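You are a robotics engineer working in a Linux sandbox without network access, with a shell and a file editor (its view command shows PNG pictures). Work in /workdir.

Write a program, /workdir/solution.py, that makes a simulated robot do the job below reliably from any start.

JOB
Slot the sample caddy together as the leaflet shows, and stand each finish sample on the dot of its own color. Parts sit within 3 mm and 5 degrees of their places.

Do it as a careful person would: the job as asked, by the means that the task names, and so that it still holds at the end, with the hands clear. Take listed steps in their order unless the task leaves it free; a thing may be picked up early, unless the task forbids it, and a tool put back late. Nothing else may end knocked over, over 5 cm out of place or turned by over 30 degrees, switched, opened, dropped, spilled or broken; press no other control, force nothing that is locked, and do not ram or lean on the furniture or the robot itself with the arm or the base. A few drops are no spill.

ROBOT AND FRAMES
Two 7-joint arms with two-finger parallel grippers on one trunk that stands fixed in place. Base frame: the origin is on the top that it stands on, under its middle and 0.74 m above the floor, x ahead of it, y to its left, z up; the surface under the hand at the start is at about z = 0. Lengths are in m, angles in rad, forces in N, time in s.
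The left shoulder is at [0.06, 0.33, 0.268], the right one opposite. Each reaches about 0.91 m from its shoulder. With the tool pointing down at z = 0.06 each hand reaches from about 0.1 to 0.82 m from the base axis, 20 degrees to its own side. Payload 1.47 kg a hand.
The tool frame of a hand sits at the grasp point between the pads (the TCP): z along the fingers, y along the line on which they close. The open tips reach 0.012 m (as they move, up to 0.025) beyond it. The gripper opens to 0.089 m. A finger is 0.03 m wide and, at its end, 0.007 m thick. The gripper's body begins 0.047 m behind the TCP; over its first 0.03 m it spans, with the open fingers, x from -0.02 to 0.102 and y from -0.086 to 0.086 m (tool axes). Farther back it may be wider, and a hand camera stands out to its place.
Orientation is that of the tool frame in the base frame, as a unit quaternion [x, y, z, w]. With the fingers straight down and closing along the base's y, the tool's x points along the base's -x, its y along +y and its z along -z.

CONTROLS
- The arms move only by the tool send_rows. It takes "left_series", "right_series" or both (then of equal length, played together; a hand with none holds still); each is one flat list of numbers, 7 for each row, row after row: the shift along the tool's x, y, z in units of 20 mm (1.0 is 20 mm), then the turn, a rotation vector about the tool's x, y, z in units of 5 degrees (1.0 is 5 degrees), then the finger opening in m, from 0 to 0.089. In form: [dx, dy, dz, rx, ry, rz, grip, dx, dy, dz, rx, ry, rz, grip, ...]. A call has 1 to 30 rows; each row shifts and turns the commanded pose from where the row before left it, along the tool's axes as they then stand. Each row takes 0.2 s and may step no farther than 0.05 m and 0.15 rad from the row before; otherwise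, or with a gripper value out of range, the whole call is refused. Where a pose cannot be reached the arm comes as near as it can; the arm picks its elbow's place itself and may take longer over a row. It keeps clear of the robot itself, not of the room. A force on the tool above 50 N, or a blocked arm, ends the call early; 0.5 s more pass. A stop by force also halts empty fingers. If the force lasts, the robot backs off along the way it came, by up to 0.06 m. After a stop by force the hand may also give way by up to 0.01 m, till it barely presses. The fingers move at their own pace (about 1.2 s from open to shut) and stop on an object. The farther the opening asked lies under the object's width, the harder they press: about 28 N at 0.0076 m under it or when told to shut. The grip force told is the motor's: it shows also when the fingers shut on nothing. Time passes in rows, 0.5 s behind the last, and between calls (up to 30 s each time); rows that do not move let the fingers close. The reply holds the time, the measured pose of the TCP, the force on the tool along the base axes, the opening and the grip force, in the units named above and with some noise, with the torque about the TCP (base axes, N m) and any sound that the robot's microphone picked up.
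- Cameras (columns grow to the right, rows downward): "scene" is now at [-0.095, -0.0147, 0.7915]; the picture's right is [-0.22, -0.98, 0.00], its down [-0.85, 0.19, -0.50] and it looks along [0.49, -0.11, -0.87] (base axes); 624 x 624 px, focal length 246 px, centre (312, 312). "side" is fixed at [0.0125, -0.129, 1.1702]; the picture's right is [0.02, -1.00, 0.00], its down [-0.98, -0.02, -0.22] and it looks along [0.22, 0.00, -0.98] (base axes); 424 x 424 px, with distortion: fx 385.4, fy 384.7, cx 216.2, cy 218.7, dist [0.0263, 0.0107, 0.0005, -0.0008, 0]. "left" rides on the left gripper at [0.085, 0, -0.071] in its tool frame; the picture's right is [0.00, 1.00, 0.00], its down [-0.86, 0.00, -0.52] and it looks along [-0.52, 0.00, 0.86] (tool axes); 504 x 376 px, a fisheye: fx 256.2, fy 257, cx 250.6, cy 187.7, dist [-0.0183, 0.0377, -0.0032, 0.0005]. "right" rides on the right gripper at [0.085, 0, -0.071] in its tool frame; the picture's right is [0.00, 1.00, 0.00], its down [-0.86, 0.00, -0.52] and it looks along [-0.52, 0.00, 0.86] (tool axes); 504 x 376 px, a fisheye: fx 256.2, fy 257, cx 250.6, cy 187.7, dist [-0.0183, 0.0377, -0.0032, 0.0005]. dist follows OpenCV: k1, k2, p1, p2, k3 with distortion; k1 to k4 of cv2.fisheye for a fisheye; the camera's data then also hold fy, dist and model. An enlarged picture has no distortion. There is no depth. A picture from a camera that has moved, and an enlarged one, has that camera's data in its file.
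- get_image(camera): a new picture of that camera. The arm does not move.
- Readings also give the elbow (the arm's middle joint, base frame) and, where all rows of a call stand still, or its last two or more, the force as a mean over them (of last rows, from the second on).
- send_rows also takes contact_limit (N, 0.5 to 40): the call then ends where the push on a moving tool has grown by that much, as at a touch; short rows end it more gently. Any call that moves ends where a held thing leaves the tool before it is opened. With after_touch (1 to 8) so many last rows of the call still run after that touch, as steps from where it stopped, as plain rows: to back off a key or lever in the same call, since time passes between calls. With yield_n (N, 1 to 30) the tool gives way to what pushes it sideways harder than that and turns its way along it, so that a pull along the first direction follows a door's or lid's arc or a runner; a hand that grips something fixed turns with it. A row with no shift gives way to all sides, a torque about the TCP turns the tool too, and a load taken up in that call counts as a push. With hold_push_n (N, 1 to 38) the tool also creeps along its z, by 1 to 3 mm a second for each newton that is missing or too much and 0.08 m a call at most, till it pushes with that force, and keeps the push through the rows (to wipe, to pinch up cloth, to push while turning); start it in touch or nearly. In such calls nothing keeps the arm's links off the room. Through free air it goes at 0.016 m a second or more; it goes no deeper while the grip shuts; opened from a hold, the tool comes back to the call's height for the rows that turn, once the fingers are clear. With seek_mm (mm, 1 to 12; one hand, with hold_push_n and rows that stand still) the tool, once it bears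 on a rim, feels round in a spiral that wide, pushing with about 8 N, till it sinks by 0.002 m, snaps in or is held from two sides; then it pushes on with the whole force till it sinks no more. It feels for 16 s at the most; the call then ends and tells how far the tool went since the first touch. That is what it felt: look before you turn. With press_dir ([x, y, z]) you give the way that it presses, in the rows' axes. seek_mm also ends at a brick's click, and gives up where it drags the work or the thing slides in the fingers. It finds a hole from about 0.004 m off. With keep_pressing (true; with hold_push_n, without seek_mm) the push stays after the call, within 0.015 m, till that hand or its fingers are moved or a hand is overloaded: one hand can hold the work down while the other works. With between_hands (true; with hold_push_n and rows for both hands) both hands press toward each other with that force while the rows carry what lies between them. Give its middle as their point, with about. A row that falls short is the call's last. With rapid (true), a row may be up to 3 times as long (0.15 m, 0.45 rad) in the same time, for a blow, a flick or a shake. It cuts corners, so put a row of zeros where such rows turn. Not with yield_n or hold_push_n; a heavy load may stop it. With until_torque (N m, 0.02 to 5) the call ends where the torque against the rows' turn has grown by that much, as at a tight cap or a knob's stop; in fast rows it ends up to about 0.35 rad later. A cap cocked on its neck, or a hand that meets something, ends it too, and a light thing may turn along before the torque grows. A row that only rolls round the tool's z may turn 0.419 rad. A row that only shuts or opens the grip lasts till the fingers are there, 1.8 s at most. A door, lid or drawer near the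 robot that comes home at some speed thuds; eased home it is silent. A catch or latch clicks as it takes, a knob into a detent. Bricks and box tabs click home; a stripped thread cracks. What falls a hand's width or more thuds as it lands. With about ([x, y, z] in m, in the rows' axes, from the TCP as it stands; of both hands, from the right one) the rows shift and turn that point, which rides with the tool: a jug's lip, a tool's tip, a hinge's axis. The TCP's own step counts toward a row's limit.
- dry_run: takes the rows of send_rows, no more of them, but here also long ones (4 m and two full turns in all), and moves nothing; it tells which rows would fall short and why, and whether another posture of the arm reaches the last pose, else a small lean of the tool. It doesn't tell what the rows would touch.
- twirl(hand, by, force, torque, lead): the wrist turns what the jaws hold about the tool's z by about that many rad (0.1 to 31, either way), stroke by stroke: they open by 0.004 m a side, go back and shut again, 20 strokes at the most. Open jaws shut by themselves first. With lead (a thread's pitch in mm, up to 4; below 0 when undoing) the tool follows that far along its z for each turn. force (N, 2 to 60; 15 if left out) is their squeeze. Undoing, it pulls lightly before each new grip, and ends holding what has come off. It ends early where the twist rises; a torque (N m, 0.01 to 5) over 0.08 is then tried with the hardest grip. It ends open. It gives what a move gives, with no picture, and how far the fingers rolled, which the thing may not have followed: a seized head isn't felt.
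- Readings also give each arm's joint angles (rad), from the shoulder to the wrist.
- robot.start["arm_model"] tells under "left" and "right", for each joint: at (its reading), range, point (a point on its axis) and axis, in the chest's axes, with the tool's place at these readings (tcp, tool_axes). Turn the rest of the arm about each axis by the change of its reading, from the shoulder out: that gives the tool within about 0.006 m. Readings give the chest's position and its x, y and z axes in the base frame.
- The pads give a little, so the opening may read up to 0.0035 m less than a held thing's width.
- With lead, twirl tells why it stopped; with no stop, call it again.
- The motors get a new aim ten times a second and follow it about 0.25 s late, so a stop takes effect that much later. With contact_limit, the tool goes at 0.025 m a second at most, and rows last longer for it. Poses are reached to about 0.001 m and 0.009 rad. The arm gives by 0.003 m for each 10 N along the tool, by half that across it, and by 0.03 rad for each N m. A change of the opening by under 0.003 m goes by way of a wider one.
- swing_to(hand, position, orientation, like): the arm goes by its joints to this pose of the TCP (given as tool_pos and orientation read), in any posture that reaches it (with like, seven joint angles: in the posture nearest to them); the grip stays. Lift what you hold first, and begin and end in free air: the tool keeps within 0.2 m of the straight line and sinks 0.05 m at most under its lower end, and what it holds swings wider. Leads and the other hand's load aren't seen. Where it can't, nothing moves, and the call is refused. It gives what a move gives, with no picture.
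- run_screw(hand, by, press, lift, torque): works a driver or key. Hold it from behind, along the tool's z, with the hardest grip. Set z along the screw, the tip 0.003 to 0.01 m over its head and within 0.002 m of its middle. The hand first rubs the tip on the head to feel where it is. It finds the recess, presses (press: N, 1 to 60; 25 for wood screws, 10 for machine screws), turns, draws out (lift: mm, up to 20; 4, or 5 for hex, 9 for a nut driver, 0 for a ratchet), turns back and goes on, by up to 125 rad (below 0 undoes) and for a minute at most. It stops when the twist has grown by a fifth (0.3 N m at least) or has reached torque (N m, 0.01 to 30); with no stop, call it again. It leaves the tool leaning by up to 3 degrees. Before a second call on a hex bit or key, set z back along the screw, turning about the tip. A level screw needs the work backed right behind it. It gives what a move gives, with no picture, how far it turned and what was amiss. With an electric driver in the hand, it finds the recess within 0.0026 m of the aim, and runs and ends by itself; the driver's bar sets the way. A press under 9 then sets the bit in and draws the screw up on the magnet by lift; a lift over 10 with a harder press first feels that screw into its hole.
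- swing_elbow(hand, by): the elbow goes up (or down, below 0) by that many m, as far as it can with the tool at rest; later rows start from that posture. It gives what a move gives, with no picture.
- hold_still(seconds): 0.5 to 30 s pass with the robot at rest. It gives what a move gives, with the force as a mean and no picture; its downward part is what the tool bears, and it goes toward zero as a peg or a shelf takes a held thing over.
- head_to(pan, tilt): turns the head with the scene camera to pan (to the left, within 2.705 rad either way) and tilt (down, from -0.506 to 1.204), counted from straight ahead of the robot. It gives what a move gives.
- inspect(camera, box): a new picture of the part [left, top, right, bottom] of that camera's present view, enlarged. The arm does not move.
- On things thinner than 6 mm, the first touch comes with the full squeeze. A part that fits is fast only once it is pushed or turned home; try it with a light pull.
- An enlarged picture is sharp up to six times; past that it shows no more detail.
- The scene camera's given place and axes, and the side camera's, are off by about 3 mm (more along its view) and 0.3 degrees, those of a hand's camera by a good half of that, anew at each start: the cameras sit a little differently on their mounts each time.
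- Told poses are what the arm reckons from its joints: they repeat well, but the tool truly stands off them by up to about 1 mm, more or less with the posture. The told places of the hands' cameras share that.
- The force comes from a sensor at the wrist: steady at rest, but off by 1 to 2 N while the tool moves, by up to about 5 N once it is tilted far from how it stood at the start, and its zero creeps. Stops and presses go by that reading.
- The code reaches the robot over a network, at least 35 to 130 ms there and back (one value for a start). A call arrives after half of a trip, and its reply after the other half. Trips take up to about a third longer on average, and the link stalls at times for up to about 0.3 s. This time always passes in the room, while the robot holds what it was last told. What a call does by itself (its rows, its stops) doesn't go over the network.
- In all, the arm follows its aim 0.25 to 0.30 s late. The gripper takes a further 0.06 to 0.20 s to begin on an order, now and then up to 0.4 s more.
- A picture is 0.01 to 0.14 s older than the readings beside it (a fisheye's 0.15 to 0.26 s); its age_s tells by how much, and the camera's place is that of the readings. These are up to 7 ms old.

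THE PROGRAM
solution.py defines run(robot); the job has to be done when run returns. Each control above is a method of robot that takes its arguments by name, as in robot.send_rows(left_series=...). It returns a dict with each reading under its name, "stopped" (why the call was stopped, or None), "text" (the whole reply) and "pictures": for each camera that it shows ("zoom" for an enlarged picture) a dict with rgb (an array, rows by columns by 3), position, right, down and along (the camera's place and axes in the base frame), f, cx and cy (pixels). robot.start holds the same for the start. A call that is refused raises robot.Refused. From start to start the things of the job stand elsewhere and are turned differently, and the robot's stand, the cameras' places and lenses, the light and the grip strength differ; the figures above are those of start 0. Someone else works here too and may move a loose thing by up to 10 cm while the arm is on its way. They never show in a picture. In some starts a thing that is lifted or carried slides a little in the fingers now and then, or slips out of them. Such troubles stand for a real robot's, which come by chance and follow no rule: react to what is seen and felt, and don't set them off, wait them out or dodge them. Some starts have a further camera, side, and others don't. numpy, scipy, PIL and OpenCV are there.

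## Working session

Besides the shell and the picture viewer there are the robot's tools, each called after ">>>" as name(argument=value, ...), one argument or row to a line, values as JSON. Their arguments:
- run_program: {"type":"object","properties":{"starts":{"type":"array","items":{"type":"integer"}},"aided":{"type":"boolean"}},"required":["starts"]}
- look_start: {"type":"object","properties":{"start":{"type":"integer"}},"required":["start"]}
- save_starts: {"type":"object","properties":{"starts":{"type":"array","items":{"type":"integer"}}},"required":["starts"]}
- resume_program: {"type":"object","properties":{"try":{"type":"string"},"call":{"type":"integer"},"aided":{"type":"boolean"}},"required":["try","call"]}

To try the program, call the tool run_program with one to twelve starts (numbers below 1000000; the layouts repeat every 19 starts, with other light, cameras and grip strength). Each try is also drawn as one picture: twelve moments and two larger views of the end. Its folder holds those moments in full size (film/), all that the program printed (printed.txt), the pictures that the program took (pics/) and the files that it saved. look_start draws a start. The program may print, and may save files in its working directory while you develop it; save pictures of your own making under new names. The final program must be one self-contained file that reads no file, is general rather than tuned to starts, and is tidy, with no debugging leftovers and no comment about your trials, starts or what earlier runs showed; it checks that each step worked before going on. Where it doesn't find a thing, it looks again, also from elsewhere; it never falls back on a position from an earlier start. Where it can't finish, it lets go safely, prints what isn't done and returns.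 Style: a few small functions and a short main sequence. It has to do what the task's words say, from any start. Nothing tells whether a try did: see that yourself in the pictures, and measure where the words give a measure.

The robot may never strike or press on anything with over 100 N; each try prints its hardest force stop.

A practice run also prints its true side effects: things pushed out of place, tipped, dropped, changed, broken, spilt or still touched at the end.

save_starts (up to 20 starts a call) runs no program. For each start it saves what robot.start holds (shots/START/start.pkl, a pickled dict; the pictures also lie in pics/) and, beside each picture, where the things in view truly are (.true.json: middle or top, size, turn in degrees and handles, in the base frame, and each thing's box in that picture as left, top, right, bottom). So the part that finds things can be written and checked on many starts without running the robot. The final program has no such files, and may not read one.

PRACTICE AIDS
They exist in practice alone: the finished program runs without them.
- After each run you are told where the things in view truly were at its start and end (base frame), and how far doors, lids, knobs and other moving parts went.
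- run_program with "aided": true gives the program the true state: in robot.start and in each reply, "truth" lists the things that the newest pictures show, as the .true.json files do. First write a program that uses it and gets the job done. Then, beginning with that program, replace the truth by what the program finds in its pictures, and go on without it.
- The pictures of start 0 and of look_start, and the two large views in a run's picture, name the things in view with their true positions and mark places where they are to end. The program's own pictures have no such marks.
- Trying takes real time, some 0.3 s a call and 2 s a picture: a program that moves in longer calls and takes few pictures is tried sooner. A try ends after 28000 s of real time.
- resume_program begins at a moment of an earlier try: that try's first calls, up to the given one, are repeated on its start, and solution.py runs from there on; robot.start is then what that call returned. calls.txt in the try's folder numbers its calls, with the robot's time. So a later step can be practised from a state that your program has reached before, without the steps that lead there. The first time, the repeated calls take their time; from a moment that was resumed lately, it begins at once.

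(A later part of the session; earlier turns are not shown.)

```bash
cd /workdir && ls && wc -l src/* && cat src/p3_arm.py
```

```text
__pycache__
build.py
cam.py
dev.py
e1.py
e2.py
e3.py
e4.py
e5.py
ed.py
exp.py
fake.py
kin.py
lg.sh
log.py
m2.py
ov.py
pics
rect.py
runs
sheet.py
shots
solution.py
src
start0
t1.py
t2.py
t3.py
t4.py
t5.py
t6.py
t_bench.py
t_col.py
t_held.py
t_plan.py
t_reg.py
t_samp.py
t_scan.py
t_seat.py
t_seat2.py
t_time.py
truth.py
view
  280 src/p1_geometry.py
  194 src/p2_vision.py
  247 src/p3_arm.py
  111 src/p4_bench.py
  227 src/p5_cell.py
  263 src/p6_work.py
  124 src/p7_job.py
 1446 total

# ---------------------------------------------------------------- an arm: its model and its moves

# The right arm's links with all joints at zero, from the shoulder: link, from, to, radius (mm).
LINKS = [(0, (0, 0, -258), (0, 0, -258), 66), (0, (-68, 0, -228), (-68, 0, -228), 28),
         (0, (0, 0, -210), (0, 0, -110), 52),
         (1, (0, 0, -55), (0, 0, -55), 52), (1, (0, -5, 0), (0, 30, 0), 55),
         (2, (0, 90, 0), (0, 80, 80), 53), (2, (0, 40, 120), (0, 0, 160), 53),
         (3, (0, 0, 205), (52, 15, 293), 53), (3, (52, -30, 293), (52, -30, 293), 51),
         (4, (52, -80, 293), (-25, -80, 370), 51), (4, (-25, -40, 370), (-25, -40, 370), 51),
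         (4, (-25, 0, 370), (-25, 0, 465), 49), (5, (-25, -20, 505), (-25, -60, 570), 42),
         (5, (-25, -55, 605), (-25, -50, 636), 42), (6, (-25, 0, 636), (-101, 0, 625), 47),
         (6, (-101, 0, 665), (-101, 0, 705), 44)]
BODY = (boxes((-26, 26, -52, 52, -85, -47), (-33, 33, -52, 52, -125, -85), radius=8)
        + boxes((-38, 38, -50, 50, -160, -115), radius=20) + boxes((-57, -30, -14, 14, -121, -82)))
CAMERA = boxes((74, 111, -14, 14, -99, -65), (55, 80, -7, 7, -114, -88), (30, 55, -7, 7, -130, -104))
POST = (boxes((-50, 50, -50, 50, -30, 40), radius=30) + boxes((-35, 35, -30, 30, 0, 80), (-145, 78, -29, 29, 70, 112))
        + boxes((-27, 27, -18, 18, 0, 660)).at(pose(-0.017, 0, 0.1, ry=-13 * DEG))
        + boxes((-200, -125, -40, 40, 700, 860)))
WRAPS = np.arange(7) % 2 == 0


def tip_reach(opening):
    """How far the finger tips reach past the tool point."""
    return np.interp(opening, [0.024, 0.045, 0.060, 0.089], [0.025, 0.024, 0.022, 0.012])


def fingers(opening):
    pad, tip = opening / MM / 2, tip_reach(opening) / MM
    out, back = (np.interp(opening, [0.006, 0.024, 0.045, 0.060, 0.089], values)
                 for values in ([57, 65, 73, 79, 87], [-34, -38, -44, -50, -60]))
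    middle = (pad + 16 + out) / 2
    rows = np.array([(-15.5, 15.5, pad, pad + 7, tip - 9, tip), (-15.5, 15.5, pad, pad + 13, tip - 42, tip - 9),
                     (-15, 15, pad, pad + 21, -55, tip - 42), (-9, 9, pad, middle, -70, tip - 46),
                     (-8, 8, middle, out, back - 38, (tip - 46 + back) / 2)])
    return boxes(*rows, *rows * [1, 1, -1, -1, 1, 1])


def shortest_path(postures, is_free):
    """The postures, by number, that lead from the first to the second along free joint lines."""
    cost = (norm((postures[:, None] - postures) * [1, 1, 0.8, 0.8, 0.4, 0.5, 0.2], axis=-1) + 0.2) ** 1.1
    checked = set()
    for _ in range(500):
        total, towards = dijkstra(cost, indices=1, return_predecessors=True)
        if np.isinf(total[0]):
            break
        path = [0]
        while path[-1] != 1:
            path.append(towards[path[-1]])
        for i, j in set(zip(path, path[1:])) - checked:
            if not is_free(np.linspace(postures[i], postures[j], 2 + int(cost[i, j] / 0.05))):
                cost[i, j] = cost[j, i] = np.inf
                break
            checked.add((i, j))
        else:
            return path[1:]
    return []


class Arm:
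    """One arm: its kinematics, its shape and its commanded pose."""

    def __init__(self, robot, hand):
        self.robot, self.hand = robot, hand
        self.reading, self.load, self.mount = robot.start, None, np.eye(4)
        model = robot.start["arm_model"][hand]
        chest = pose(*robot.start["chest position"])
        chest[:3, :3] = np.transpose(robot.start["chest axes"])
        self.limits = np.array(model["range"]).T
        self.set_axes(unit(np.array(model["axis"]) @ chest[:3, :3].T), apply(chest, np.array(model["point"])))
        self.opening, self.aim = self.gap, pose(*self.tool[:3, 3])
        self.aim[:3, :3] = chest[:3, :3] @ Rotation.from_matrix(model["tool_axes"]).inv().as_matrix()
        self.lens = Picture(robot.start["pictures"][hand])
        self.camera = inv(self.aim) @ self.lens.T
        home = self.frames(-np.array(model["at"]))
        self.tool_home = home[7] @ self.aim
        self.set_axes(*self.joint_lines(home))
        side = np.array([1, -1 if hand == "left" else 1, 1])
        parts = [(link, beads(a * side, b * side, radius)) for link, a, b, radius in LINKS]
        self.balls = joined(part for _, part in parts).at(pose(*self.points[0]))
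        self.link = np.concatenate([[link] * len(part.size) for link, part in parts])
        self.pool = self.random_postures(4000)
        self.pool_tools = self.tool_at(self.pool)

    # kinematics

    def set_axes(self, axes, points):
        self.axes, self.points, self.twists = axes, points, np.zeros((7, 4, 4))
        self.twists[:, :3, :3] = np.cross(np.eye(3), axes[:, None])
        self.twists[:, :3, 3] = np.cross(points, axes)

    def frames(self, q):
        """How each link has moved at the joint angles q."""
        angle = q[..., None, None]
        turns = np.eye(4) + np.sin(angle) * self.twists + (1 - np.cos(angle)) * (self.twists @ self.twists)
        start = np.broadcast_to(np.eye(4), q.shape[:-1] + (4, 4))
        return np.stack(list(itertools.accumulate(np.moveaxis(turns, -3, 0), np.matmul, initial=start)), -3)

    def joint_lines(self, frames):
        axes, points = (np.einsum("...kij,kj->...ki", frames[..., :7, :3, :3], v) for v in (self.axes, self.points))
        return axes, points + frames[..., :7, :3, 3]

    def tool_at(self, q):
        return self.frames(q)[..., 7, :, :] @ self.tool_home

    def solve(self, targets, q, steps):
        """Step the postures q toward the tool poses by the least joint motion; also tell which arrived."""
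        for _ in range(steps):
            frames = self.frames(q)
            tool, (axes, points) = frames[:, 7] @ self.tool_home, self.joint_lines(frames)
            jacobian = np.concatenate([np.cross(axes, tool[:, None, :3, 3] - points), axes], -1)
            error = np.c_[(targets - tool)[..., :3, 3], vector(targets @ inv(tool))[:, 3:]]
            change = (jacobian @ np.linalg.solve(jacobian.mT @ jacobian + 1e-4 * np.eye(6), error[..., None]))[..., 0]
            q = q + change / np.maximum(1, abs(change).max(1, keepdims=True) / 0.6)
        return q, norm(error, axis=1) < 0.002

    def random_postures(self, count):
        """Postures with the elbow up and the tool about downward."""
        q = RANDOM.uniform([-2.6, -1.3, -1.3, 0.7, -0.6, -0.5, -3], [2.9, 1.1, 1.3, 2.9, 0.6, 0.5, 3], (count, 7))
        q[:, 5] += np.pi - q[:, 1] - q[:, 3]
        return q.clip(*self.limits)

    def hand_boxes(self, opening, load=None):
        """The gripper, and what it holds, in the tool's frame."""
        return BODY + CAMERA + fingers(opening) + (load.boxes if load else boxes())

    def arm_boxes(self, q):
        return Boxes(self.frames(q)[..., self.link, :, :] @ self.balls.T, self.balls.size)

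    def boxes_at(self, q, loaded=True):
        return self.arm_boxes(q) + self.hand_boxes(self.gap, self.load if loaded else None).at(self.tool_at(q))

    def sight(self, q):
        """A stand-in for the picture that the hand camera would take in the posture q."""
        picture = copy.copy(self.lens)
        picture.T = self.tool_at(q) @ self.camera
        return picture

    def clearance(self, q, hand, obstacles):
        """For each posture, how far the arm is from the obstacles, and it and its hand from itself."""
        balls = self.arm_boxes(q)
        far_end = balls[self.link > 4] + hand.at(self.tool_at(q))
        return np.minimum(balls[self.link > 1].gap(obstacles), far_end.gap(balls[self.link < 3].grown(0.006)))

    # planning

    def postures_for(self, paths, hand, obstacles, seeds=10):
        """For each path of tool poses, the best posture to start it from, and its cost (inf for none)."""
        distance = apart(paths[:, :1], self.pool_tools) + RANDOM.uniform(0, 0.12, (len(paths), len(self.pool)))
        q = self.pool[np.argsort(distance, 1)[:, :seeds]]
        q[:, 0] = self.q
        targets = np.repeat(paths, seeds, 0)
        q, good = self.solve(targets[:, 0], q.reshape(-1, 7), 14)
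        track = [np.where(WRAPS, (q + np.pi) % (2 * np.pi) - np.pi, q)]
        for step in range(1, paths.shape[1]):
            q, arrived = self.solve(targets[:, step], track[-1], 3)
            track.append(q)
            good &= arrived
        track = np.stack(track, 1)
        slack = np.minimum(track - self.limits[0], self.limits[1] - track).min((1, 2))
        motion = abs(np.diff(track, axis=1)).max(2, initial=0).sum(1)
        good &= (slack > 0.06) & (motion < 0.1 + 7 * apart(targets[:, 0], targets[:, -1]))
        gap = np.zeros(len(track))
        if good.any():
            checked = track[good][:, np.unique(np.linspace(0, paths.shape[1] - 1, 3).astype(int))]
            gap[good] = self.clearance(checked.reshape(-1, 7), hand, obstacles).reshape(len(checked), -1).min(1)
        cost = (0.06 / np.maximum(gap, MM) + 0.2 / np.clip(slack, 0.01, 0.4) + 0.5 * motion
                + 0.3 * abs(track[:, 0, [2, 4]]).sum(1) + 0.1 * norm(track[:, 0] - self.q, axis=1))
        cost = np.where(good & (gap > 8 * MM), cost, np.inf).reshape(-1, seeds)
        return track[:, 0].reshape(-1, seeds, 7)[np.arange(len(paths)), cost.argmin(1)], cost.min(1)

    def room_left(self, q, obstacles, height):
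        """For each posture, how far the arm and its hand are from the obstacles, and the hand above that height."""
        hand = self.hand_boxes(self.gap, self.load)
        placed = hand.at(self.tool_at(q))
        return np.min([self.clearance(q, hand, obstacles), placed.gap(obstacles), placed.lowest() - height], 0)

    def route(self, goal, obstacles, height):
        """Postures that lead to the goal along straight joint lines, clear of the obstacles and above that height."""
        def gaps(q):
            return self.room_left(q, obstacles, height)

        ends = np.array([self.q, goal])
        need = min(0.03, gaps(ends).min() - 2 * MM)
        for spread in (0.8, 1.2, 0.5):
            near = ends[0] + RANDOM.choice([0, 0, 0.25, 0.5, 0.75, 1, 1], (400, 1)) * (ends[1] - ends[0])
            near += RANDOM.normal(size=(400, 7)) * RANDOM.uniform(0.1, spread, (400, 1))
            nodes = np.vstack([near, self.random_postures(100)]).clip(*self.limits + [[0.1], [-0.1]])
            nodes = np.vstack([ends, nodes[gaps(nodes) > max(need, 0.02)]])
            if path := shortest_path(nodes, lambda q: gaps(q).min() >= need):
                return nodes[path]
        raise Failed(f"the {self.hand} arm finds no free way")

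    # readings and moves

    @property
    def q(self):
        return np.array(self.reading[f"{self.hand}_joint angles"])

    @property
    def gap(self):
        return self.reading[f"{self.hand}_finger_gap"]

    @property
    def tool(self):
        turn = Rotation.from_quat(self.reading[f"{self.hand}_orientation"]).as_rotvec()
        return pose(*self.reading[f"{self.hand}_tool_pos"], *turn)

    def call(self, control, **arguments):
        try:
            self.reading = getattr(self.robot, control)(**arguments)
        except self.robot.Refused as refusal:
            raise Failed(f"{control} was refused: {refusal}") from None
        return self.reading

    def swing(self, q):
        """Go to the posture q along the straight joint line, in legs that keep the tool's way flat."""
        way = self.tool_at(np.linspace(self.q, q, 11))
        bulge = way[:, :3, 3] - np.linspace(way[0, :3, 3], way[-1, :3, 3], 11)
        if norm(bulge, axis=1).max() > 0.15 or way[:, 2, 3].min() < way[[0, -1], 2, 3].min() - 0.03:
            self.swing((self.q + q) / 2)
            return self.swing(q)
        for _ in range(2):
            self.call("swing_to", hand=self.hand, position=way[-1, :3, 3].tolist(), like=q.tolist(),
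                      orientation=Rotation.from_matrix(way[-1, :3, :3]).as_quat().tolist())
            self.aim = way[-1]
            if self.reading["stopped"] or apart(self.aim, self.tool) > 5 * MM:
                self.aim = self.tool
                raise Failed(f"the {self.hand} arm did not arrive: {self.reading['stopped']}")
            if apart(self.arm_boxes(q).T, self.arm_boxes(self.q).T).max() < 0.01:
                return

    def move(self, *targets, opening=None, step=0.03, **options):
        """Go through the tool poses in straight lines. Returns why the move was stopped, if it was."""
        self.opening = self.opening if opening is None else opening
        rows = []
        for target in targets or [self.aim]:
            change = vector(inv(self.aim) @ target)
            count = int(np.clip(np.ceil(max(norm(change[:3]) / step, norm(change[3:]) / 0.13)), 1, 30 // max(1, len(targets))))
            way = self.aim @ pose(*np.outer(change, np.linspace(0, 1, count + 1)))
            rows += [[*row, self.opening] for row in vector(inv(way[:-1]) @ way[1:]) / np.repeat([0.02, 5 * DEG], 3)]
            self.aim = target
        self.call("send_rows", **{f"{self.hand}_series": np.ravel(rows).tolist()}, **options)
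        if self.reading["stopped"] or apart(self.aim, self.tool) > 3 * MM:
            self.aim = self.tool
        return self.reading["stopped"]
```

```bash
cd /workdir && cat src/p6_work.py
```

```text
# ---------------------------------------------------------------- planning a grip

class Handling:
    """How a kind of part is handled, in mm: its width, the opening to take it with, the heights above its seat
    at which it can first touch and at which it is past all rims, and its grips, best first, each as the finger
    tips' x and z and the lean in degrees."""

    def __init__(self, width, opening, entry, inside, grips):
        self.width, self.opening, self.entry, self.inside = np.array([width, opening, entry, inside]) * MM
        x, z, lean = np.transpose(grips)
        self.grips = pose(x * MM, 0, z * MM, ry=lean * DEG) @ DOWN @ pose(z=-tip_reach(self.width))
        self.release = self.width + 7 * MM


LEANS = (0, 15, -15, 30, -30, 45, -45)
HANDLING = {
    DIVIDER: Handling(6, 24, 10, 5, [(0, 20, 0), (0, 22, -15), (0, 22, 15)]),
    LONG_SIDE: Handling(6, 24, 50, 5, [(-64, 22, 0), (-64, 33, -25), (-67, 32, -20), (-64, 33, -35)]),
    HANDLE: Handling(6, 24, 50, 5, [(-25, 95, 0), (-10, 97, -15)]),
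    CLIP: Handling(23, 33, 12, 6, [(x, 14, lean) for x in (0, 7, -7) for lean in LEANS]),
    SAMPLE: Handling(45, 55, 60, 20, [(0, 63, lean) for lean in LEANS])}


@dataclass
class Way:
    """How an arm gets to a grip of a thing at T: from a posture at hovering height down a straight line."""
    cost: float
    arm: Arm = None
    grip: np.ndarray = None
    T: np.ndarray = None
    posture: np.ndarray = None


def upward(shape, poses, grip):
    """The way back from a grip, for each m of height: along the tool for a thing on the mat, else straight up."""
    along = (poses @ grip)[..., :3, 2]
    return np.where(shape.boxes.at(poses).lowest()[..., None] < 3 * MM, along / along[..., 2:], [0, 0, 1])


def shifted(T, shift):
    return pose(*np.moveaxis(shift, -1, 0)) @ T


def ways_in(cell, arm, thing, poses, grip, opening):
    """For a thing at each of the poses, the tool's way from hovering height to the grip, and the room left on it."""
    hand, tools = arm.hand_boxes(opening), poses @ grip
    rise = HOVER - np.minimum(thing.shape.boxes.at(poses).lowest(), hand.at(tools).lowest())
    paths = shifted(tools[:, None], (upward(thing.shape, poses, grip) * rise[:, None])[:, None] * np.linspace([1], [0], 9))
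    gaps = hand.at(paths.reshape(-1, 4, 4)).gap(cell.obstacles(arm, but=thing))
    return paths, gaps.reshape(len(paths), -1).min(1)


def best_way(cell, arm, thing, poses, grip, opening):
    """The best of those ways, chosen more freely after setbacks; its cost is infinite where there is none."""
    poses = poses[((poses @ grip)[:, 2, 2] < -0.6) & (abs((poses @ grip)[:, 2, 1]) < 0.3)]
    if not len(poses):
        return Way(np.inf)
    paths, gaps = ways_in(cell, arm, thing, poses, grip, opening)
    free = np.flatnonzero(gaps > 0.5 * MM)
    if not len(free):
        return Way(np.inf)
    q, cost = arm.postures_for(paths[free], arm.hand_boxes(opening), cell.obstacles(arm, but=thing))
    aloof = arm.hand_boxes(opening).at(paths[free].reshape(-1, 4, 4)).gap(cell.room(arm) + arm.balls[arm.link < 1])
    cost += 0.01 / gaps[free] + np.interp(aloof.reshape(len(free), -1).min(1), [0.008, 0.02, 0.028], [80, 8, 0])
    cost += RANDOM.uniform(0, 4 * cell.setbacks, len(free))
    return Way(cost.min(), arm, grip, poses[free[cost.argmin()]], q[cost.argmin()])


def plan(cell, thing, seats):
    """The best way to take a thing so that it can be put at one of the seats (in the base's frame)."""
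    how, best = HANDLING[thing.shape], Way(np.inf)
    for rank, grip in enumerate(how.grips):
        for arm in cell.arms:
            way = best_way(cell, arm, thing, thing.T @ thing.shape.turns, grip, how.opening)
            if way.cost < best.cost:
                way.cost += best_way(cell, arm, thing, cell.base.T @ seats, grip, how.release).cost
                way.cost += 2 * rank ** 0.8 + (arm not in cell.out)
                best = min(best, way, key=lambda way: way.cost)
        if best.cost < 2 * rank ** 0.8 + 14:
            break
    return best


# ---------------------------------------------------------------- taking and placing

def measure(cell, pictures, thing, span):
    """Fit a thing that should stand within `span` of where it was last seen; else it is no longer known."""
    turn = 12 * DEG * (thing.shape is CLIP)
    poses = thing.T @ grid(x=(span * (3 if thing.shape in BOARDS else 1), 2 * MM), y=(span, 2 * MM), rz=(turn, 6 * DEG))
    views = [cell.view(picture, but=thing) for picture in pictures]
    fit = track(views, thing.shape, thing.T, poses, doubt(3, 3, 0.3, 0.2, 0.2, 5))
    if fit.score < 0.6:
        cell.loose.remove(thing)
        cell.scan(pictures[-1])
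        raise Failed(f"the {thing.shape.name} is not where it was")
    thing.T = fit.T


def feel(arm, *targets):
    """Go gently through free air."""
    if arm.move(*targets, contact_limit=6) or apart(arm.tool, targets[-1]) > 3 * MM:
        raise Failed(f"the {arm.hand} hand is held up on its way")


def rise(arm, back):
    """Draw the hand back to hovering height, along `back`."""
    height = HOVER - arm.hand_boxes(arm.gap, arm.load).at(arm.aim).lowest()
    if height > 5 * MM:
        arm.move(shifted(arm.aim, back * height))


def holds(arm, shape):
    return abs(arm.gap - HANDLING[shape].width) < 3 * MM


def take(cell, thing, way):
    """Measure a thing from above, a board also from one side, then take it and lift it."""
    arm, how, thing.T = way.arm, HANDLING[thing.shape], way.T
    cell.travel(arm, way.posture)
    hover, back = arm.aim, upward(thing.shape, way.T, way.grip)
    aside = 0.1 * np.sign((inv(hover) @ cell.base.T)[1, 3]) * (thing.shape in BOARDS)
    arm.move(hover @ pose(y=aside), opening=how.opening)
    pictures = [cell.look(arm)]
    measure(cell, pictures, thing, 0.01)
    cell.scan(pictures[0])
    if ways_in(cell, arm, thing, thing.T[None], way.grip, how.opening)[1] < 0:
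        raise Failed(f"something is in the way of the {thing.shape.name}")
    if aside:
        arm.move(hover)
    try:
        feel(arm, shifted(thing.T @ way.grip, 0.045 * back))
        measure(cell, pictures + [cell.look(arm)], thing, 0.004)
        feel(arm, shifted(thing.T @ way.grip, 0.04 * back), thing.T @ way.grip)
        arm.move(opening=0)
        if not holds(arm, thing.shape):
            arm.move(opening=how.opening)
            raise Failed(f"the fingers did not close on the {thing.shape.name}")
        arm.load, way.T = Thing(thing.shape, between_pads(inv(arm.tool) @ thing.T)), thing.T
        cell.loose.remove(thing)
    finally:
        rise(arm, back)


def between_pads(T):
    """A held thing's pose in the tool's frame, squared up as flat pads hold it."""
    T = DOWN @ T
    return DOWN @ pose(T[0, 3], 0, T[2, 3], ry=np.arctan2(T[0, 2], T[2, 2]))


def corners_apart(shape, A, B):
    return norm(apply(A, core(shape, 1)) - apply(B, core(shape, 1)), axis=1).max()


def measure_held(arm, pictures):
    """The held thing's pose in the tool's frame. The two pictures tell whether it has slid in the fingers."""
    shape, held, tool = arm.load.shape, arm.load.T, pictures[0].T @ inv(arm.camera @ arm.mount)
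    if not holds(arm, shape):
        raise Failed(f"the {shape.name} has left the fingers")
    views = [(picture, picture.screens) for picture in pictures]
    if shape in BOARDS:
        slides = pose(z=0.02) @ grid(x=(0.01, 0.002), z=(0.022, 0.002), ry=(18 * DEG, 1.5 * DEG)) @ pose(z=-0.02)
        fit = track(views, shape, tool @ held, tool @ slides @ held, doubt(1.5, 0.5, 1.5, 0.4, 1.5, 0.4))
    else:
        slides = pose(z=-0.008) @ grid(z=(0.008, 0.001))
        fit = track(views, shape, tool @ held, tool @ held @ slides, doubt(0, 0.5, 1.5, 0.4, 0, 0.4))
    if fit.share < 0.5 and shape in BOARDS:
        raise Failed(f"the {shape.name} is not seen well in the fingers")
    if fit.share > 0.72 and corners_apart(shape, between_pads(inv(tool) @ fit.T), held) > 3 * MM:
        arm.load.T = between_pads(inv(tool) @ fit.T)
    return inv(tool) @ refine(views[:1], shape, tool @ arm.load.T, doubt(0.1, 0.5, 0.05, 0.4, 0.05, 0.4), 1.5 * MM).T


def line_up(cell, arm, seat):
    """The tool pose that puts the held thing at the seat; the caddy is measured in the same picture as the thing."""
    before = cell.base.T
    pictures, base = cell.look_twice(arm, arm.tool @ arm.load.T)
    held, goal = measure_held(arm, pictures), base @ seat
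    if apart(goal, before @ seat) > 0.015:
        raise Failed("the caddy has been moved")
    if ways_in(cell, arm, arm.load, goal[None], inv(held), HANDLING[arm.load.shape].release)[1] < -2 * MM:
        raise Failed(f"the {arm.load.shape.name} is held too badly to be put in")
    return goal @ inv(held)


def lower(arm, home):
    """Lower the held thing to its seat; where it stays on a rim, feel round for the way in. Tells if it got there."""
    shape = arm.load.shape
    how, down = HANDLING[shape], (-home[2, :3]).tolist()

    def push_on():
        arm.move(pose(z=home[2, 3] - arm.aim[2, 3] - 0.006) @ arm.aim, contact_limit=12)

    def is_above(height):
        return arm.tool[2, 3] - home[2, 3] > height and holds(arm, shape)

    arm.move(pose(z=how.entry + 0.002) @ home, pose(z=-0.006) @ home, contact_limit=8)
    if is_above(2.5 * MM):
        arm.move(*[arm.aim] * 8, hold_push_n=10, press_dir=down)
    if is_above(how.inside):
        arm.move(hold_push_n=10, seek_mm=3, press_dir=down)
        push_on()
    lag = (home - arm.tool)[:2, 3]
    if shape is SAMPLE and not is_above(how.inside) and norm(lag) > 0.8 * MM:
        arm.move(pose(z=0.005) @ arm.aim, pose(*lag, 0.005) @ arm.aim)
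        push_on()
    return not is_above(how.inside) and holds(arm, shape)


def let_go(cell, arm, thing, T):
    arm.move(opening=HANDLING[thing.shape].release)
    arm.load, thing.T = None, T
    cell.loose.append(thing)


def put(cell, arm, thing, seats):
    """Carry the held thing over one of the seats, line it up, push it home and let go."""
    how = HANDLING[thing.shape]
    way = best_way(cell, arm, thing, cell.base.T @ seats, inv(arm.load.T), how.release)
    if np.isinf(way.cost):
        raise Failed(f"the {thing.shape.name} cannot be brought to its place")
    cell.travel(arm, way.posture)
    seat, back = inv(cell.base.T) @ way.T, upward(thing.shape, way.T, way.grip)
    try:
        feel(arm, shifted(line_up(cell, arm, seat), (how.entry + 0.006) * back))
        for _ in range(3):
            home = line_up(cell, arm, seat)
            if lower(arm, home):
                return let_go(cell, arm, thing, cell.base.T @ seat)
            arm.move(pose(z=home[2, 3] + how.entry + 0.006 - arm.aim[2, 3]) @ arm.aim)
        raise Failed(f"the {thing.shape.name} does not go in")
    finally:
        rise(arm, back)


def put_back(cell, thing, way):
    """Set the held thing down where it was taken from or, with no way back, right below the hand."""
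    arm, back = way.arm, upward(thing.shape, way.T, way.grip)
    with suppress(Failed):
        cell.travel(arm, way.posture)
        feel(arm, shifted(way.T @ way.grip, 0.08 * back), shifted(way.T @ way.grip, 0.003 * back))
    arm.move(pose(z=-0.004 - arm.load.boxes.at(arm.aim).lowest()) @ arm.aim, contact_limit=6)
    let_go(cell, arm, thing, way.T)
    rise(arm, back)


def carry(cell, thing, way, seats):
    """Take a thing and put it at one of the seats. If that fails, it is put back or has fallen."""
    arm, trouble = way.arm, Failed(f"the {thing.shape.name} has left the fingers")
    take(cell, thing, way)
    for _ in range(3):
        try:
            if holds(arm, thing.shape):
                return put(cell, arm, thing, seats)
        except Failed as failure:
            trouble = failure
    if holds(arm, thing.shape):
        put_back(cell, thing, way)
    else:
        arm.load = None
        cell.loose.insert(0, thing)
    raise trouble
```

```bash
cd /workdir && cat src/p7_job.py && cat src/p5_cell.py
```

```text
# ---------------------------------------------------------------- the job

@dataclass
class Place:
    """Where a part belongs, in the base's frame; a sample's place has the color of its dot."""
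    shape: Shape
    T: np.ndarray
    color: np.ndarray = None


def leaflet_places():
    """The places in the order of the leaflet's steps."""
    return ([Place(DIVIDER, pose(0, y * MM)) for y in SLOTS_Y]
            + [Place(LONG_SIDE, pose(x * MM, rz=np.pi / 2)) for x in SIDES_X] + [Place(HANDLE, pose(rz=np.pi / 2))]
            + [Place(CLIP, pose(x * MM, y * MM, 38 * MM)) for x in SIDES_X for y in (96, -96)]
            + [Place(SAMPLE, pose(x * MM, y * MM)) for x, y in DOTS])


def all_found(cell, places):
    return all(cell.count(place.shape) >= sum(other.shape is place.shape for other in places) for place in places)


def prepare(cell, places):
    """Find the room and the base, calibrate the cameras, read the dots' colors and find the parts."""
    cell.find_room()
    base = cell.base
    close_up = cell.zoom(base.T)
    pictures = [picture for arm in cell.arms for picture in cell.calibrate(arm)]
    cell.find_racks(pictures)
    cell.survey(lambda: all_found(cell, places), pictures)
    cell.calibrate_scene(close_up)
    for place in places:
        if place.shape is SAMPLE:
            place.color = np.nanmedian([disc_color(*cell.view(picture, but=base), base.T @ place.T) for picture in pictures], 0)


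def parts_for(cell, places):
    """The loose things that could fill the first place; samples are paired with the dots by their colors."""
    things = [thing for thing in cell.loose if thing.shape is places[0].shape]
    if places[0].shape is not SAMPLE:
        return things
    change = np.array([[thing.color - place.color for thing in things] for place in places])
    change -= 0.7 * change.mean(-1, keepdims=True)
    return [things[linear_sum_assignment((change ** 2).sum(-1))[1][0]]]


def free_spots(cell):
    """Seats on the mat near the caddy, with room all round."""
    spots = cell.ground[10:-10:8, 10:-10:8].reshape(-1, 3)
    room = Boxes(pose(*spots.T)[:, None] @ pose(z=0.05), np.zeros((1, 4))).gap(
        cell.things() + cell.room(cell.arms[0]) + cell.room(cell.arms[1]), far=0.11)
    best = spots[np.argsort(norm(spots - cell.base.T[:3, 3], axis=1) - 10 * room)[:4]]
    return inv(cell.base.T) @ (pose(*best.T)[:, None] @ pose(rz=np.arange(8) * np.pi / 4)).reshape(-1, 4, 4)


def next_move(cell, things, seats):
    """Which thing to carry, how, and to which seats: one of the things to its place or,
    where that is much harder, that thing or a small one beside it to a free spot first."""
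    moves = []
    for thing in things:
        way = plan(cell, thing, seats)
        if way.cost < 40:
            return thing, way, seats
        moves.append((way.cost, thing, way, seats))
    thing, spots = things[0], free_spots(cell)
    for other in [other for other in cell.loose if other.shape not in BOARDS and apart(other.T, thing.T) < 0.2]:
        way = plan(cell, other, spots)
        cell.loose.remove(other)
        moves.append((way.cost + 30 + (other is not thing and plan(cell, thing, seats).cost), other, way, spots))
        cell.loose.append(other)
    cost, *move = min(moves, key=lambda move: move[0])
    if np.isinf(cost):
        raise Failed(f"no grip serves for the {thing.shape.name}")
    return move


def is_seated(cell, arm, thing):
    """Whether a thing is seen at the seat where it was just put, at first or second sight; else it is loose."""
    seat, is_board = inv(cell.base.T) @ thing.T, thing.shape in BOARDS
    near = pose(z=0.006 * is_board) @ grid(x=(0.006, 0.002), y=(0.006, 0.002), z=(0.006 * is_board, 0.002))
    spread = doubt(1.5, 1.5, 1.5, 1, 1, 1) if is_board else doubt(1.5, 1.5, 0, 0, 0, 1)
    for again in (False, True):
        if again:
            arm.move(arm.aim @ pose(z=-0.03, rz=0.6))
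        pictures, base = cell.look_twice(arm, thing.T)
        fit = track([cell.view(picture, but=thing) for picture in pictures], thing.shape, base @ seat, base @ seat @ near, spread)
        if fit.share > 0.5 and apart(fit.T, base @ seat) < 3.2 * MM:
            thing.T = cell.base.T @ seat
            return True
    thing.T = fit.T
    return False


def fill(cell, places):
    """Put the right part into the first of the places, trying again where something goes wrong."""
    place = places[0]
    seats, trouble = place.T @ place.shape.turns, f"the {place.shape.name} does not stay in its place"
    for cell.setbacks in range(10):
        cell.survey(lambda: all_found(cell, places))
        try:
            thing, way, goals = next_move(cell, parts_for(cell, places), seats)
            carry(cell, thing, way, goals)
            if goals is seats and is_seated(cell, way.arm, thing):
                cell.loose.remove(thing)
                return cell.caddy.append(thing)
        except Failed as failure:
            trouble = str(failure)
    raise Failed(trouble)


def run(robot):
    cell, places = Cell(robot), leaflet_places()
    try:
        prepare(cell, places)
        while places:
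            fill(cell, places)
            places.pop(0)
    except Failed as failure:
        print(f"Stopped: {failure}. Not placed: {', '.join(place.shape.name for place in places)}.")
    for arm in cell.arms:
        with suppress(Failed):
            cell.park(arm)


# ---------------------------------------------------------------- the work place and what is known of it

REST = np.array([1.45, 0.1, -1.2, 1.0, 0.0, 0.9])
HOVER, TRAVEL = 0.17, 0.145
DOWN = pose(ry=np.pi)
RESTS = {SAMPLE: pose()[None], CLIP: pose(rz=np.arange(0, 90, 15) * DEG)}


def floor(height):
    return boxes((-2000, 2000, -2000, 2000, -500, height / MM))


class Cell:
    """The two arms, the room around them, the caddy and the loose things on the bench."""

    def __init__(self, robot):
        self.robot = robot
        self.arms = [Arm(robot, hand) for hand in ("left", "right")]
        self.out = list(self.arms)
        self.walls, self.ground = boxes(), lattice(0, 0.5, -0.35, 0.35, 0.004)
        self.caddy, self.racks, self.loose = [], {}, []
        self.scene_mount, self.setbacks = np.eye(4), 0

    @property
    def base(self):
        return self.caddy[0]

    def things(self, but=None):
        return joined([thing.boxes for thing in self.caddy + self.loose if thing is not but] + list(self.racks.values()))

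    def count(self, shape):
        return sum(thing.shape is shape for thing in self.loose)

    def other(self, arm):
        return self.arms[arm is self.arms[0]]

    def room(self, arm, parked=True):
        """What the arm has to keep clear of, apart from the bench and the things on it."""
        other = self.other(arm)
        return self.walls + POST + other.boxes_at(np.r_[REST, other.q[6]] if parked else other.q)

    def obstacles(self, arm, but):
        return self.room(arm).grown(8 * MM) + floor(0) + self.things(but)

    def built(self):
        """The base and what is in it, as one shape."""
        solids = [solid.at(inv(self.base.T) @ thing.T) for thing in self.caddy for solid in thing.shape.solids]
        return Shape("caddy", solids, BASE.boxes, 3 * MM, marks=BASE.marks)

    # moving about

    def go(self, arm, q, height=TRAVEL):
        for posture in arm.route(q, self.room(arm, parked=False) + floor(TRAVEL), height):
            arm.swing(posture)

    def park(self, arm, **height):
        if arm in self.out:
            self.go(arm, np.r_[REST, arm.q[6]], **height)
            self.out.remove(arm)

    def travel(self, arm, q):
        self.park(self.other(arm))
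        self.out = [arm]
        self.go(arm, q)

    # looking

    def picture(self, data, mount=np.eye(4)):
        picture = Picture(data, mount)
        picture.screens = self.walls + POST + joined(arm.boxes_at(arm.q, loaded=False) for arm in self.arms)
        picture.mat = commonest_tone(picture, self.ground[::5, ::5], picture.screens + self.things())
        return picture

    def look(self, arm):
        arm.call("hold_still", seconds=0.5)
        return self.picture(self.robot.get_image(camera=arm.hand)["pictures"][arm.hand], arm.mount)

    def zoom(self, T):
        """An enlarged picture of the place T by the scene camera."""
        middle = np.clip(self.scene.project(T[:3, 3]), 60, self.scene.size - 60).astype(int)
        reply = self.robot.inspect(camera="scene", box=np.r_[middle - 60, middle + 60].tolist())
        return self.picture(reply["pictures"]["zoom"], self.scene_mount)

    def view(self, picture, but=None):
        return picture, picture.screens + self.things(but)

    def find_room(self):
        """Find the bench and its walls, take the arms out of the way, and look again for all of it and the base."""
        picture = self.picture(self.robot.start["pictures"]["scene"])
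        self.bench, self.ground, self.walls = find_bench(picture, picture.screens)
        for arm in self.arms:
            self.park(arm, height=min(0.24, arm.tool[2, 3] - 0.04))
        self.walls = boxes()
        self.scene = self.picture(self.robot.get_image(camera="scene")["pictures"]["scene"])
        self.bench, self.ground, self.walls = find_bench(self.scene, self.scene.screens)
        base = find_base(self.scene, self.scene.screens, self.bench, self.ground)
        if base.score < 0.4:
            raise Failed("the base is not in view")
        self.caddy = [Thing(BASE, base.T)]

    def calibrate(self, arm):
        """Look at the base from all sides: that tells its pose and how the hand camera sits on its mount."""
        base, pictures = self.base, []
        above = base.T @ pose(z=0.24, rz=np.arange(8) * np.pi / 4) @ DOWN
        q, cost = arm.postures_for(above[:, None], arm.hand_boxes(arm.gap), self.room(arm))
        if np.isinf(cost.min()):
            raise Failed(f"the {arm.hand} hand cannot get over the base")
        for roll in np.linspace(-2.4, 2.4, 4) * np.sign(-arm.q[6] or 1):
            self.travel(arm, np.r_[q[cost.argmin(), :6], roll])
            pictures.append(self.look(arm))
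        views = [self.view(picture, but=base) for picture in pictures]
        near = base.T @ grid(x=(0.018, 0.003), y=(0.018, 0.003))
        seen = np.array([locate([view], BASE, near, 2 * MM, doubt(5, 5, 0, 0, 0, 1)).T for view in views])
        errors = seen[:, :3, 3].mean(0) - seen[:, :3, 3]
        rough = pose(*np.mean([error @ picture.T[:3, :3] for error, picture in zip(errors, pictures)], 0))
        for picture in pictures:
            picture.T = picture.T @ rough
        fit = refine(views, BASE, pose(*errors[0]) @ seen[0], doubt(5, 5, 0, 0, 0, 1), 3 * MM, doubt(2, 2, 2, 0.2, 0.2, 0.2))
        if fit.score < 0.75:
            raise Failed(f"the {arm.hand} hand camera does not see the base")
        base.T, arm.mount = fit.T, arm.mount @ rough @ fit.mount
        for picture in pictures:
            picture.T = picture.T @ fit.mount
        return pictures

    def calibrate_scene(self, picture):
        """From its picture of the base, whose pose is known, tell how the scene camera sits on its mount."""
        fit = refine([self.view(picture, but=self.base)], BASE, self.base.T, doubt(), 12 * MM, doubt(3, 3, 4, 0.3, 0.3, 0.3))
        if fit.score < 0.5:
            raise Failed("the scene camera does not see the base")
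        self.scene_mount = self.scene_mount @ fit.mount

    def caddy_view(self, picture):
        held = joined(arm.load.boxes.at(arm.tool) for arm in self.arms if arm.load)
        return picture, picture.screens + held + joined(thing.boxes for thing in self.loose)

    def follow_caddy(self, picture):
        """Fit the caddy in a picture and note where it has been pushed to. Returns the pose as that picture has it."""
        T, shape, view = self.base.T, self.built(), self.caddy_view(picture)
        near = T @ grid(x=(0.008, 0.002), y=(0.008, 0.002), rz=(3 * DEG, DEG))
        fit = track([view], shape, T, near, doubt(2, 2, 0.5, 0.2, 0.2, 1))
        if fit.share < 0.65:
            rests = pose(z=BASE_TOP, rz=heading(T) + np.arange(-30, 31, 3) * DEG)
            fits = search(*view, shape, rests, self.ground[norm(self.ground - T[:3, 3], axis=-1) < 0.12])
            fit = max([fit] + fits, key=lambda fit: fit.score)
        if fit.score < 0.55:
            raise Failed("the caddy is not seen well")
        for thing in self.caddy:
            thing.T = pose(*fit.T[:2, 3], BASE_TOP, rz=heading(fit.T)) @ inv(T) @ thing.T
        return fit.T

    def look_twice(self, arm, T):
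        """Pictures of the place T by a hand camera and the scene camera, made to agree on the caddy, and its pose."""
        picture, close_up = self.look(arm), self.zoom(T)
        base = self.follow_caddy(picture) if apart(pose(*T[:2, 3]), self.base.T) < 0.13 else self.base.T
        fit = refine([self.caddy_view(close_up)], self.built(), base, doubt(), 4 * MM, doubt(2, 2, 1, 0.05, 0.05, 0.1))
        if fit.share > 0.6:
            close_up.T = close_up.T @ fit.mount
        return [picture, close_up], base

    def find_racks(self, pictures):
        """Look for the racks that are not known yet; the boards in them become loose things."""
        for shape, boards in RACKS:
            if shape not in self.racks:
                rests = pose(rz=heading(self.bench) + np.arange(4) * np.pi / 2)
                fits = (fit for picture in pictures for fit in search(*self.view(picture), shape, rests, self.ground))
                if fit := next((fit for fit in fits if fit.share > 0.68 and fit.shown > 0.7), None):
                    T = refine([self.view(picture) for picture in pictures], shape, fit.T, doubt(2, 2, 0, 0, 0, 1), 2 * MM).T
                    self.racks[shape] = shape.boxes[:1].at(T)
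                    self.loose += [Thing(board.shape, T @ board.T) for board in boards]

    def scan(self, picture):
        """Bring the list of samples and clips up to date with a picture."""
        self.loose = [thing for thing in self.loose if not is_gone(*self.view(picture, but=thing), thing)]
        for thing in self.loose:
            thing.colors.append(disc_color(*self.view(picture, but=thing), thing.T @ pose(z=thing.shape.top)))
        near = self.ground[norm(self.ground - picture.eye, axis=-1) < 0.6]
        for shape, rests in RESTS.items():
            while self.count(shape) < 12:
                view = picture, picture.screens + self.things().grown(3 * MM)
                found = [Thing(shape, fit.T, [disc_color(*view, fit.T @ pose(z=shape.top))])
                         for fit in search(*view, shape, rests, near)
                         if fit.share > 0.7 and fit.shown > 0.7 and stands_out(*view, shape, fit.T)]
                found = [thing for thing in found if np.isfinite(thing.colors).all()]
                if not found:
                    break
                self.loose.append(found[0])

    def in_sight(self, picture, screens, spots):
        """Which spots of the bench are near enough and wholly in view, with room for a thing on them."""
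        seen = norm(spots - picture.eye, axis=1) < 0.55
        for offset in ((0, 0, 0.02), (0, 0, 0.08), (0.02, 0, 0), (-0.02, 0, 0), (0, 0.02, 0), (0, -0.02, 0)):
            seen[seen] = picture.sees(spots[seen] + offset, screens)
        return seen

    def lookouts(self, spots):
        """Arms and postures to look from, first those whose camera sees the most of the spots."""
        options = []
        for arm in self.arms:
            q, screens = RANDOM.permutation(arm.pool[arm.pool_tools[:, 2, 3] < 0.42])[:250], self.room(arm) + self.things()
            for posture in q[arm.room_left(q, self.room(arm) + floor(TRAVEL), TRAVEL) > 0.04]:
                count = self.in_sight(arm.sight(posture), screens + arm.boxes_at(posture), spots).sum()
                options.append((count / (6 + norm(posture - arm.q) + 3 * (arm not in self.out)), arm, posture))
        return [option[1:] for option in sorted(options, key=lambda option: -option[0])]

    def look_at(self, spots):
        for arm, posture in self.lookouts(spots)[:6]:
            with suppress(Failed):
                self.travel(arm, posture)
                return self.look(arm)
        raise Failed("no arm gets to where it could look")

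    def survey(self, done, pictures=()):
        """Look over the bench from one place after another until `done` is true."""
        spots = self.ground[7:-7:5, 7:-7:5].reshape(-1, 3)
        pictures, unseen = list(pictures), spots
        for _ in range(30):
            if done():
                return
            picture = pictures.pop() if pictures else self.look_at(unseen)
            self.find_racks([picture])
            self.scan(picture)
            seen = self.in_sight(*self.view(picture), unseen)
            unseen = unseen[~seen] if pictures or 0 < seen.mean() < 1 else spots
        raise Failed("not all parts are found")
```

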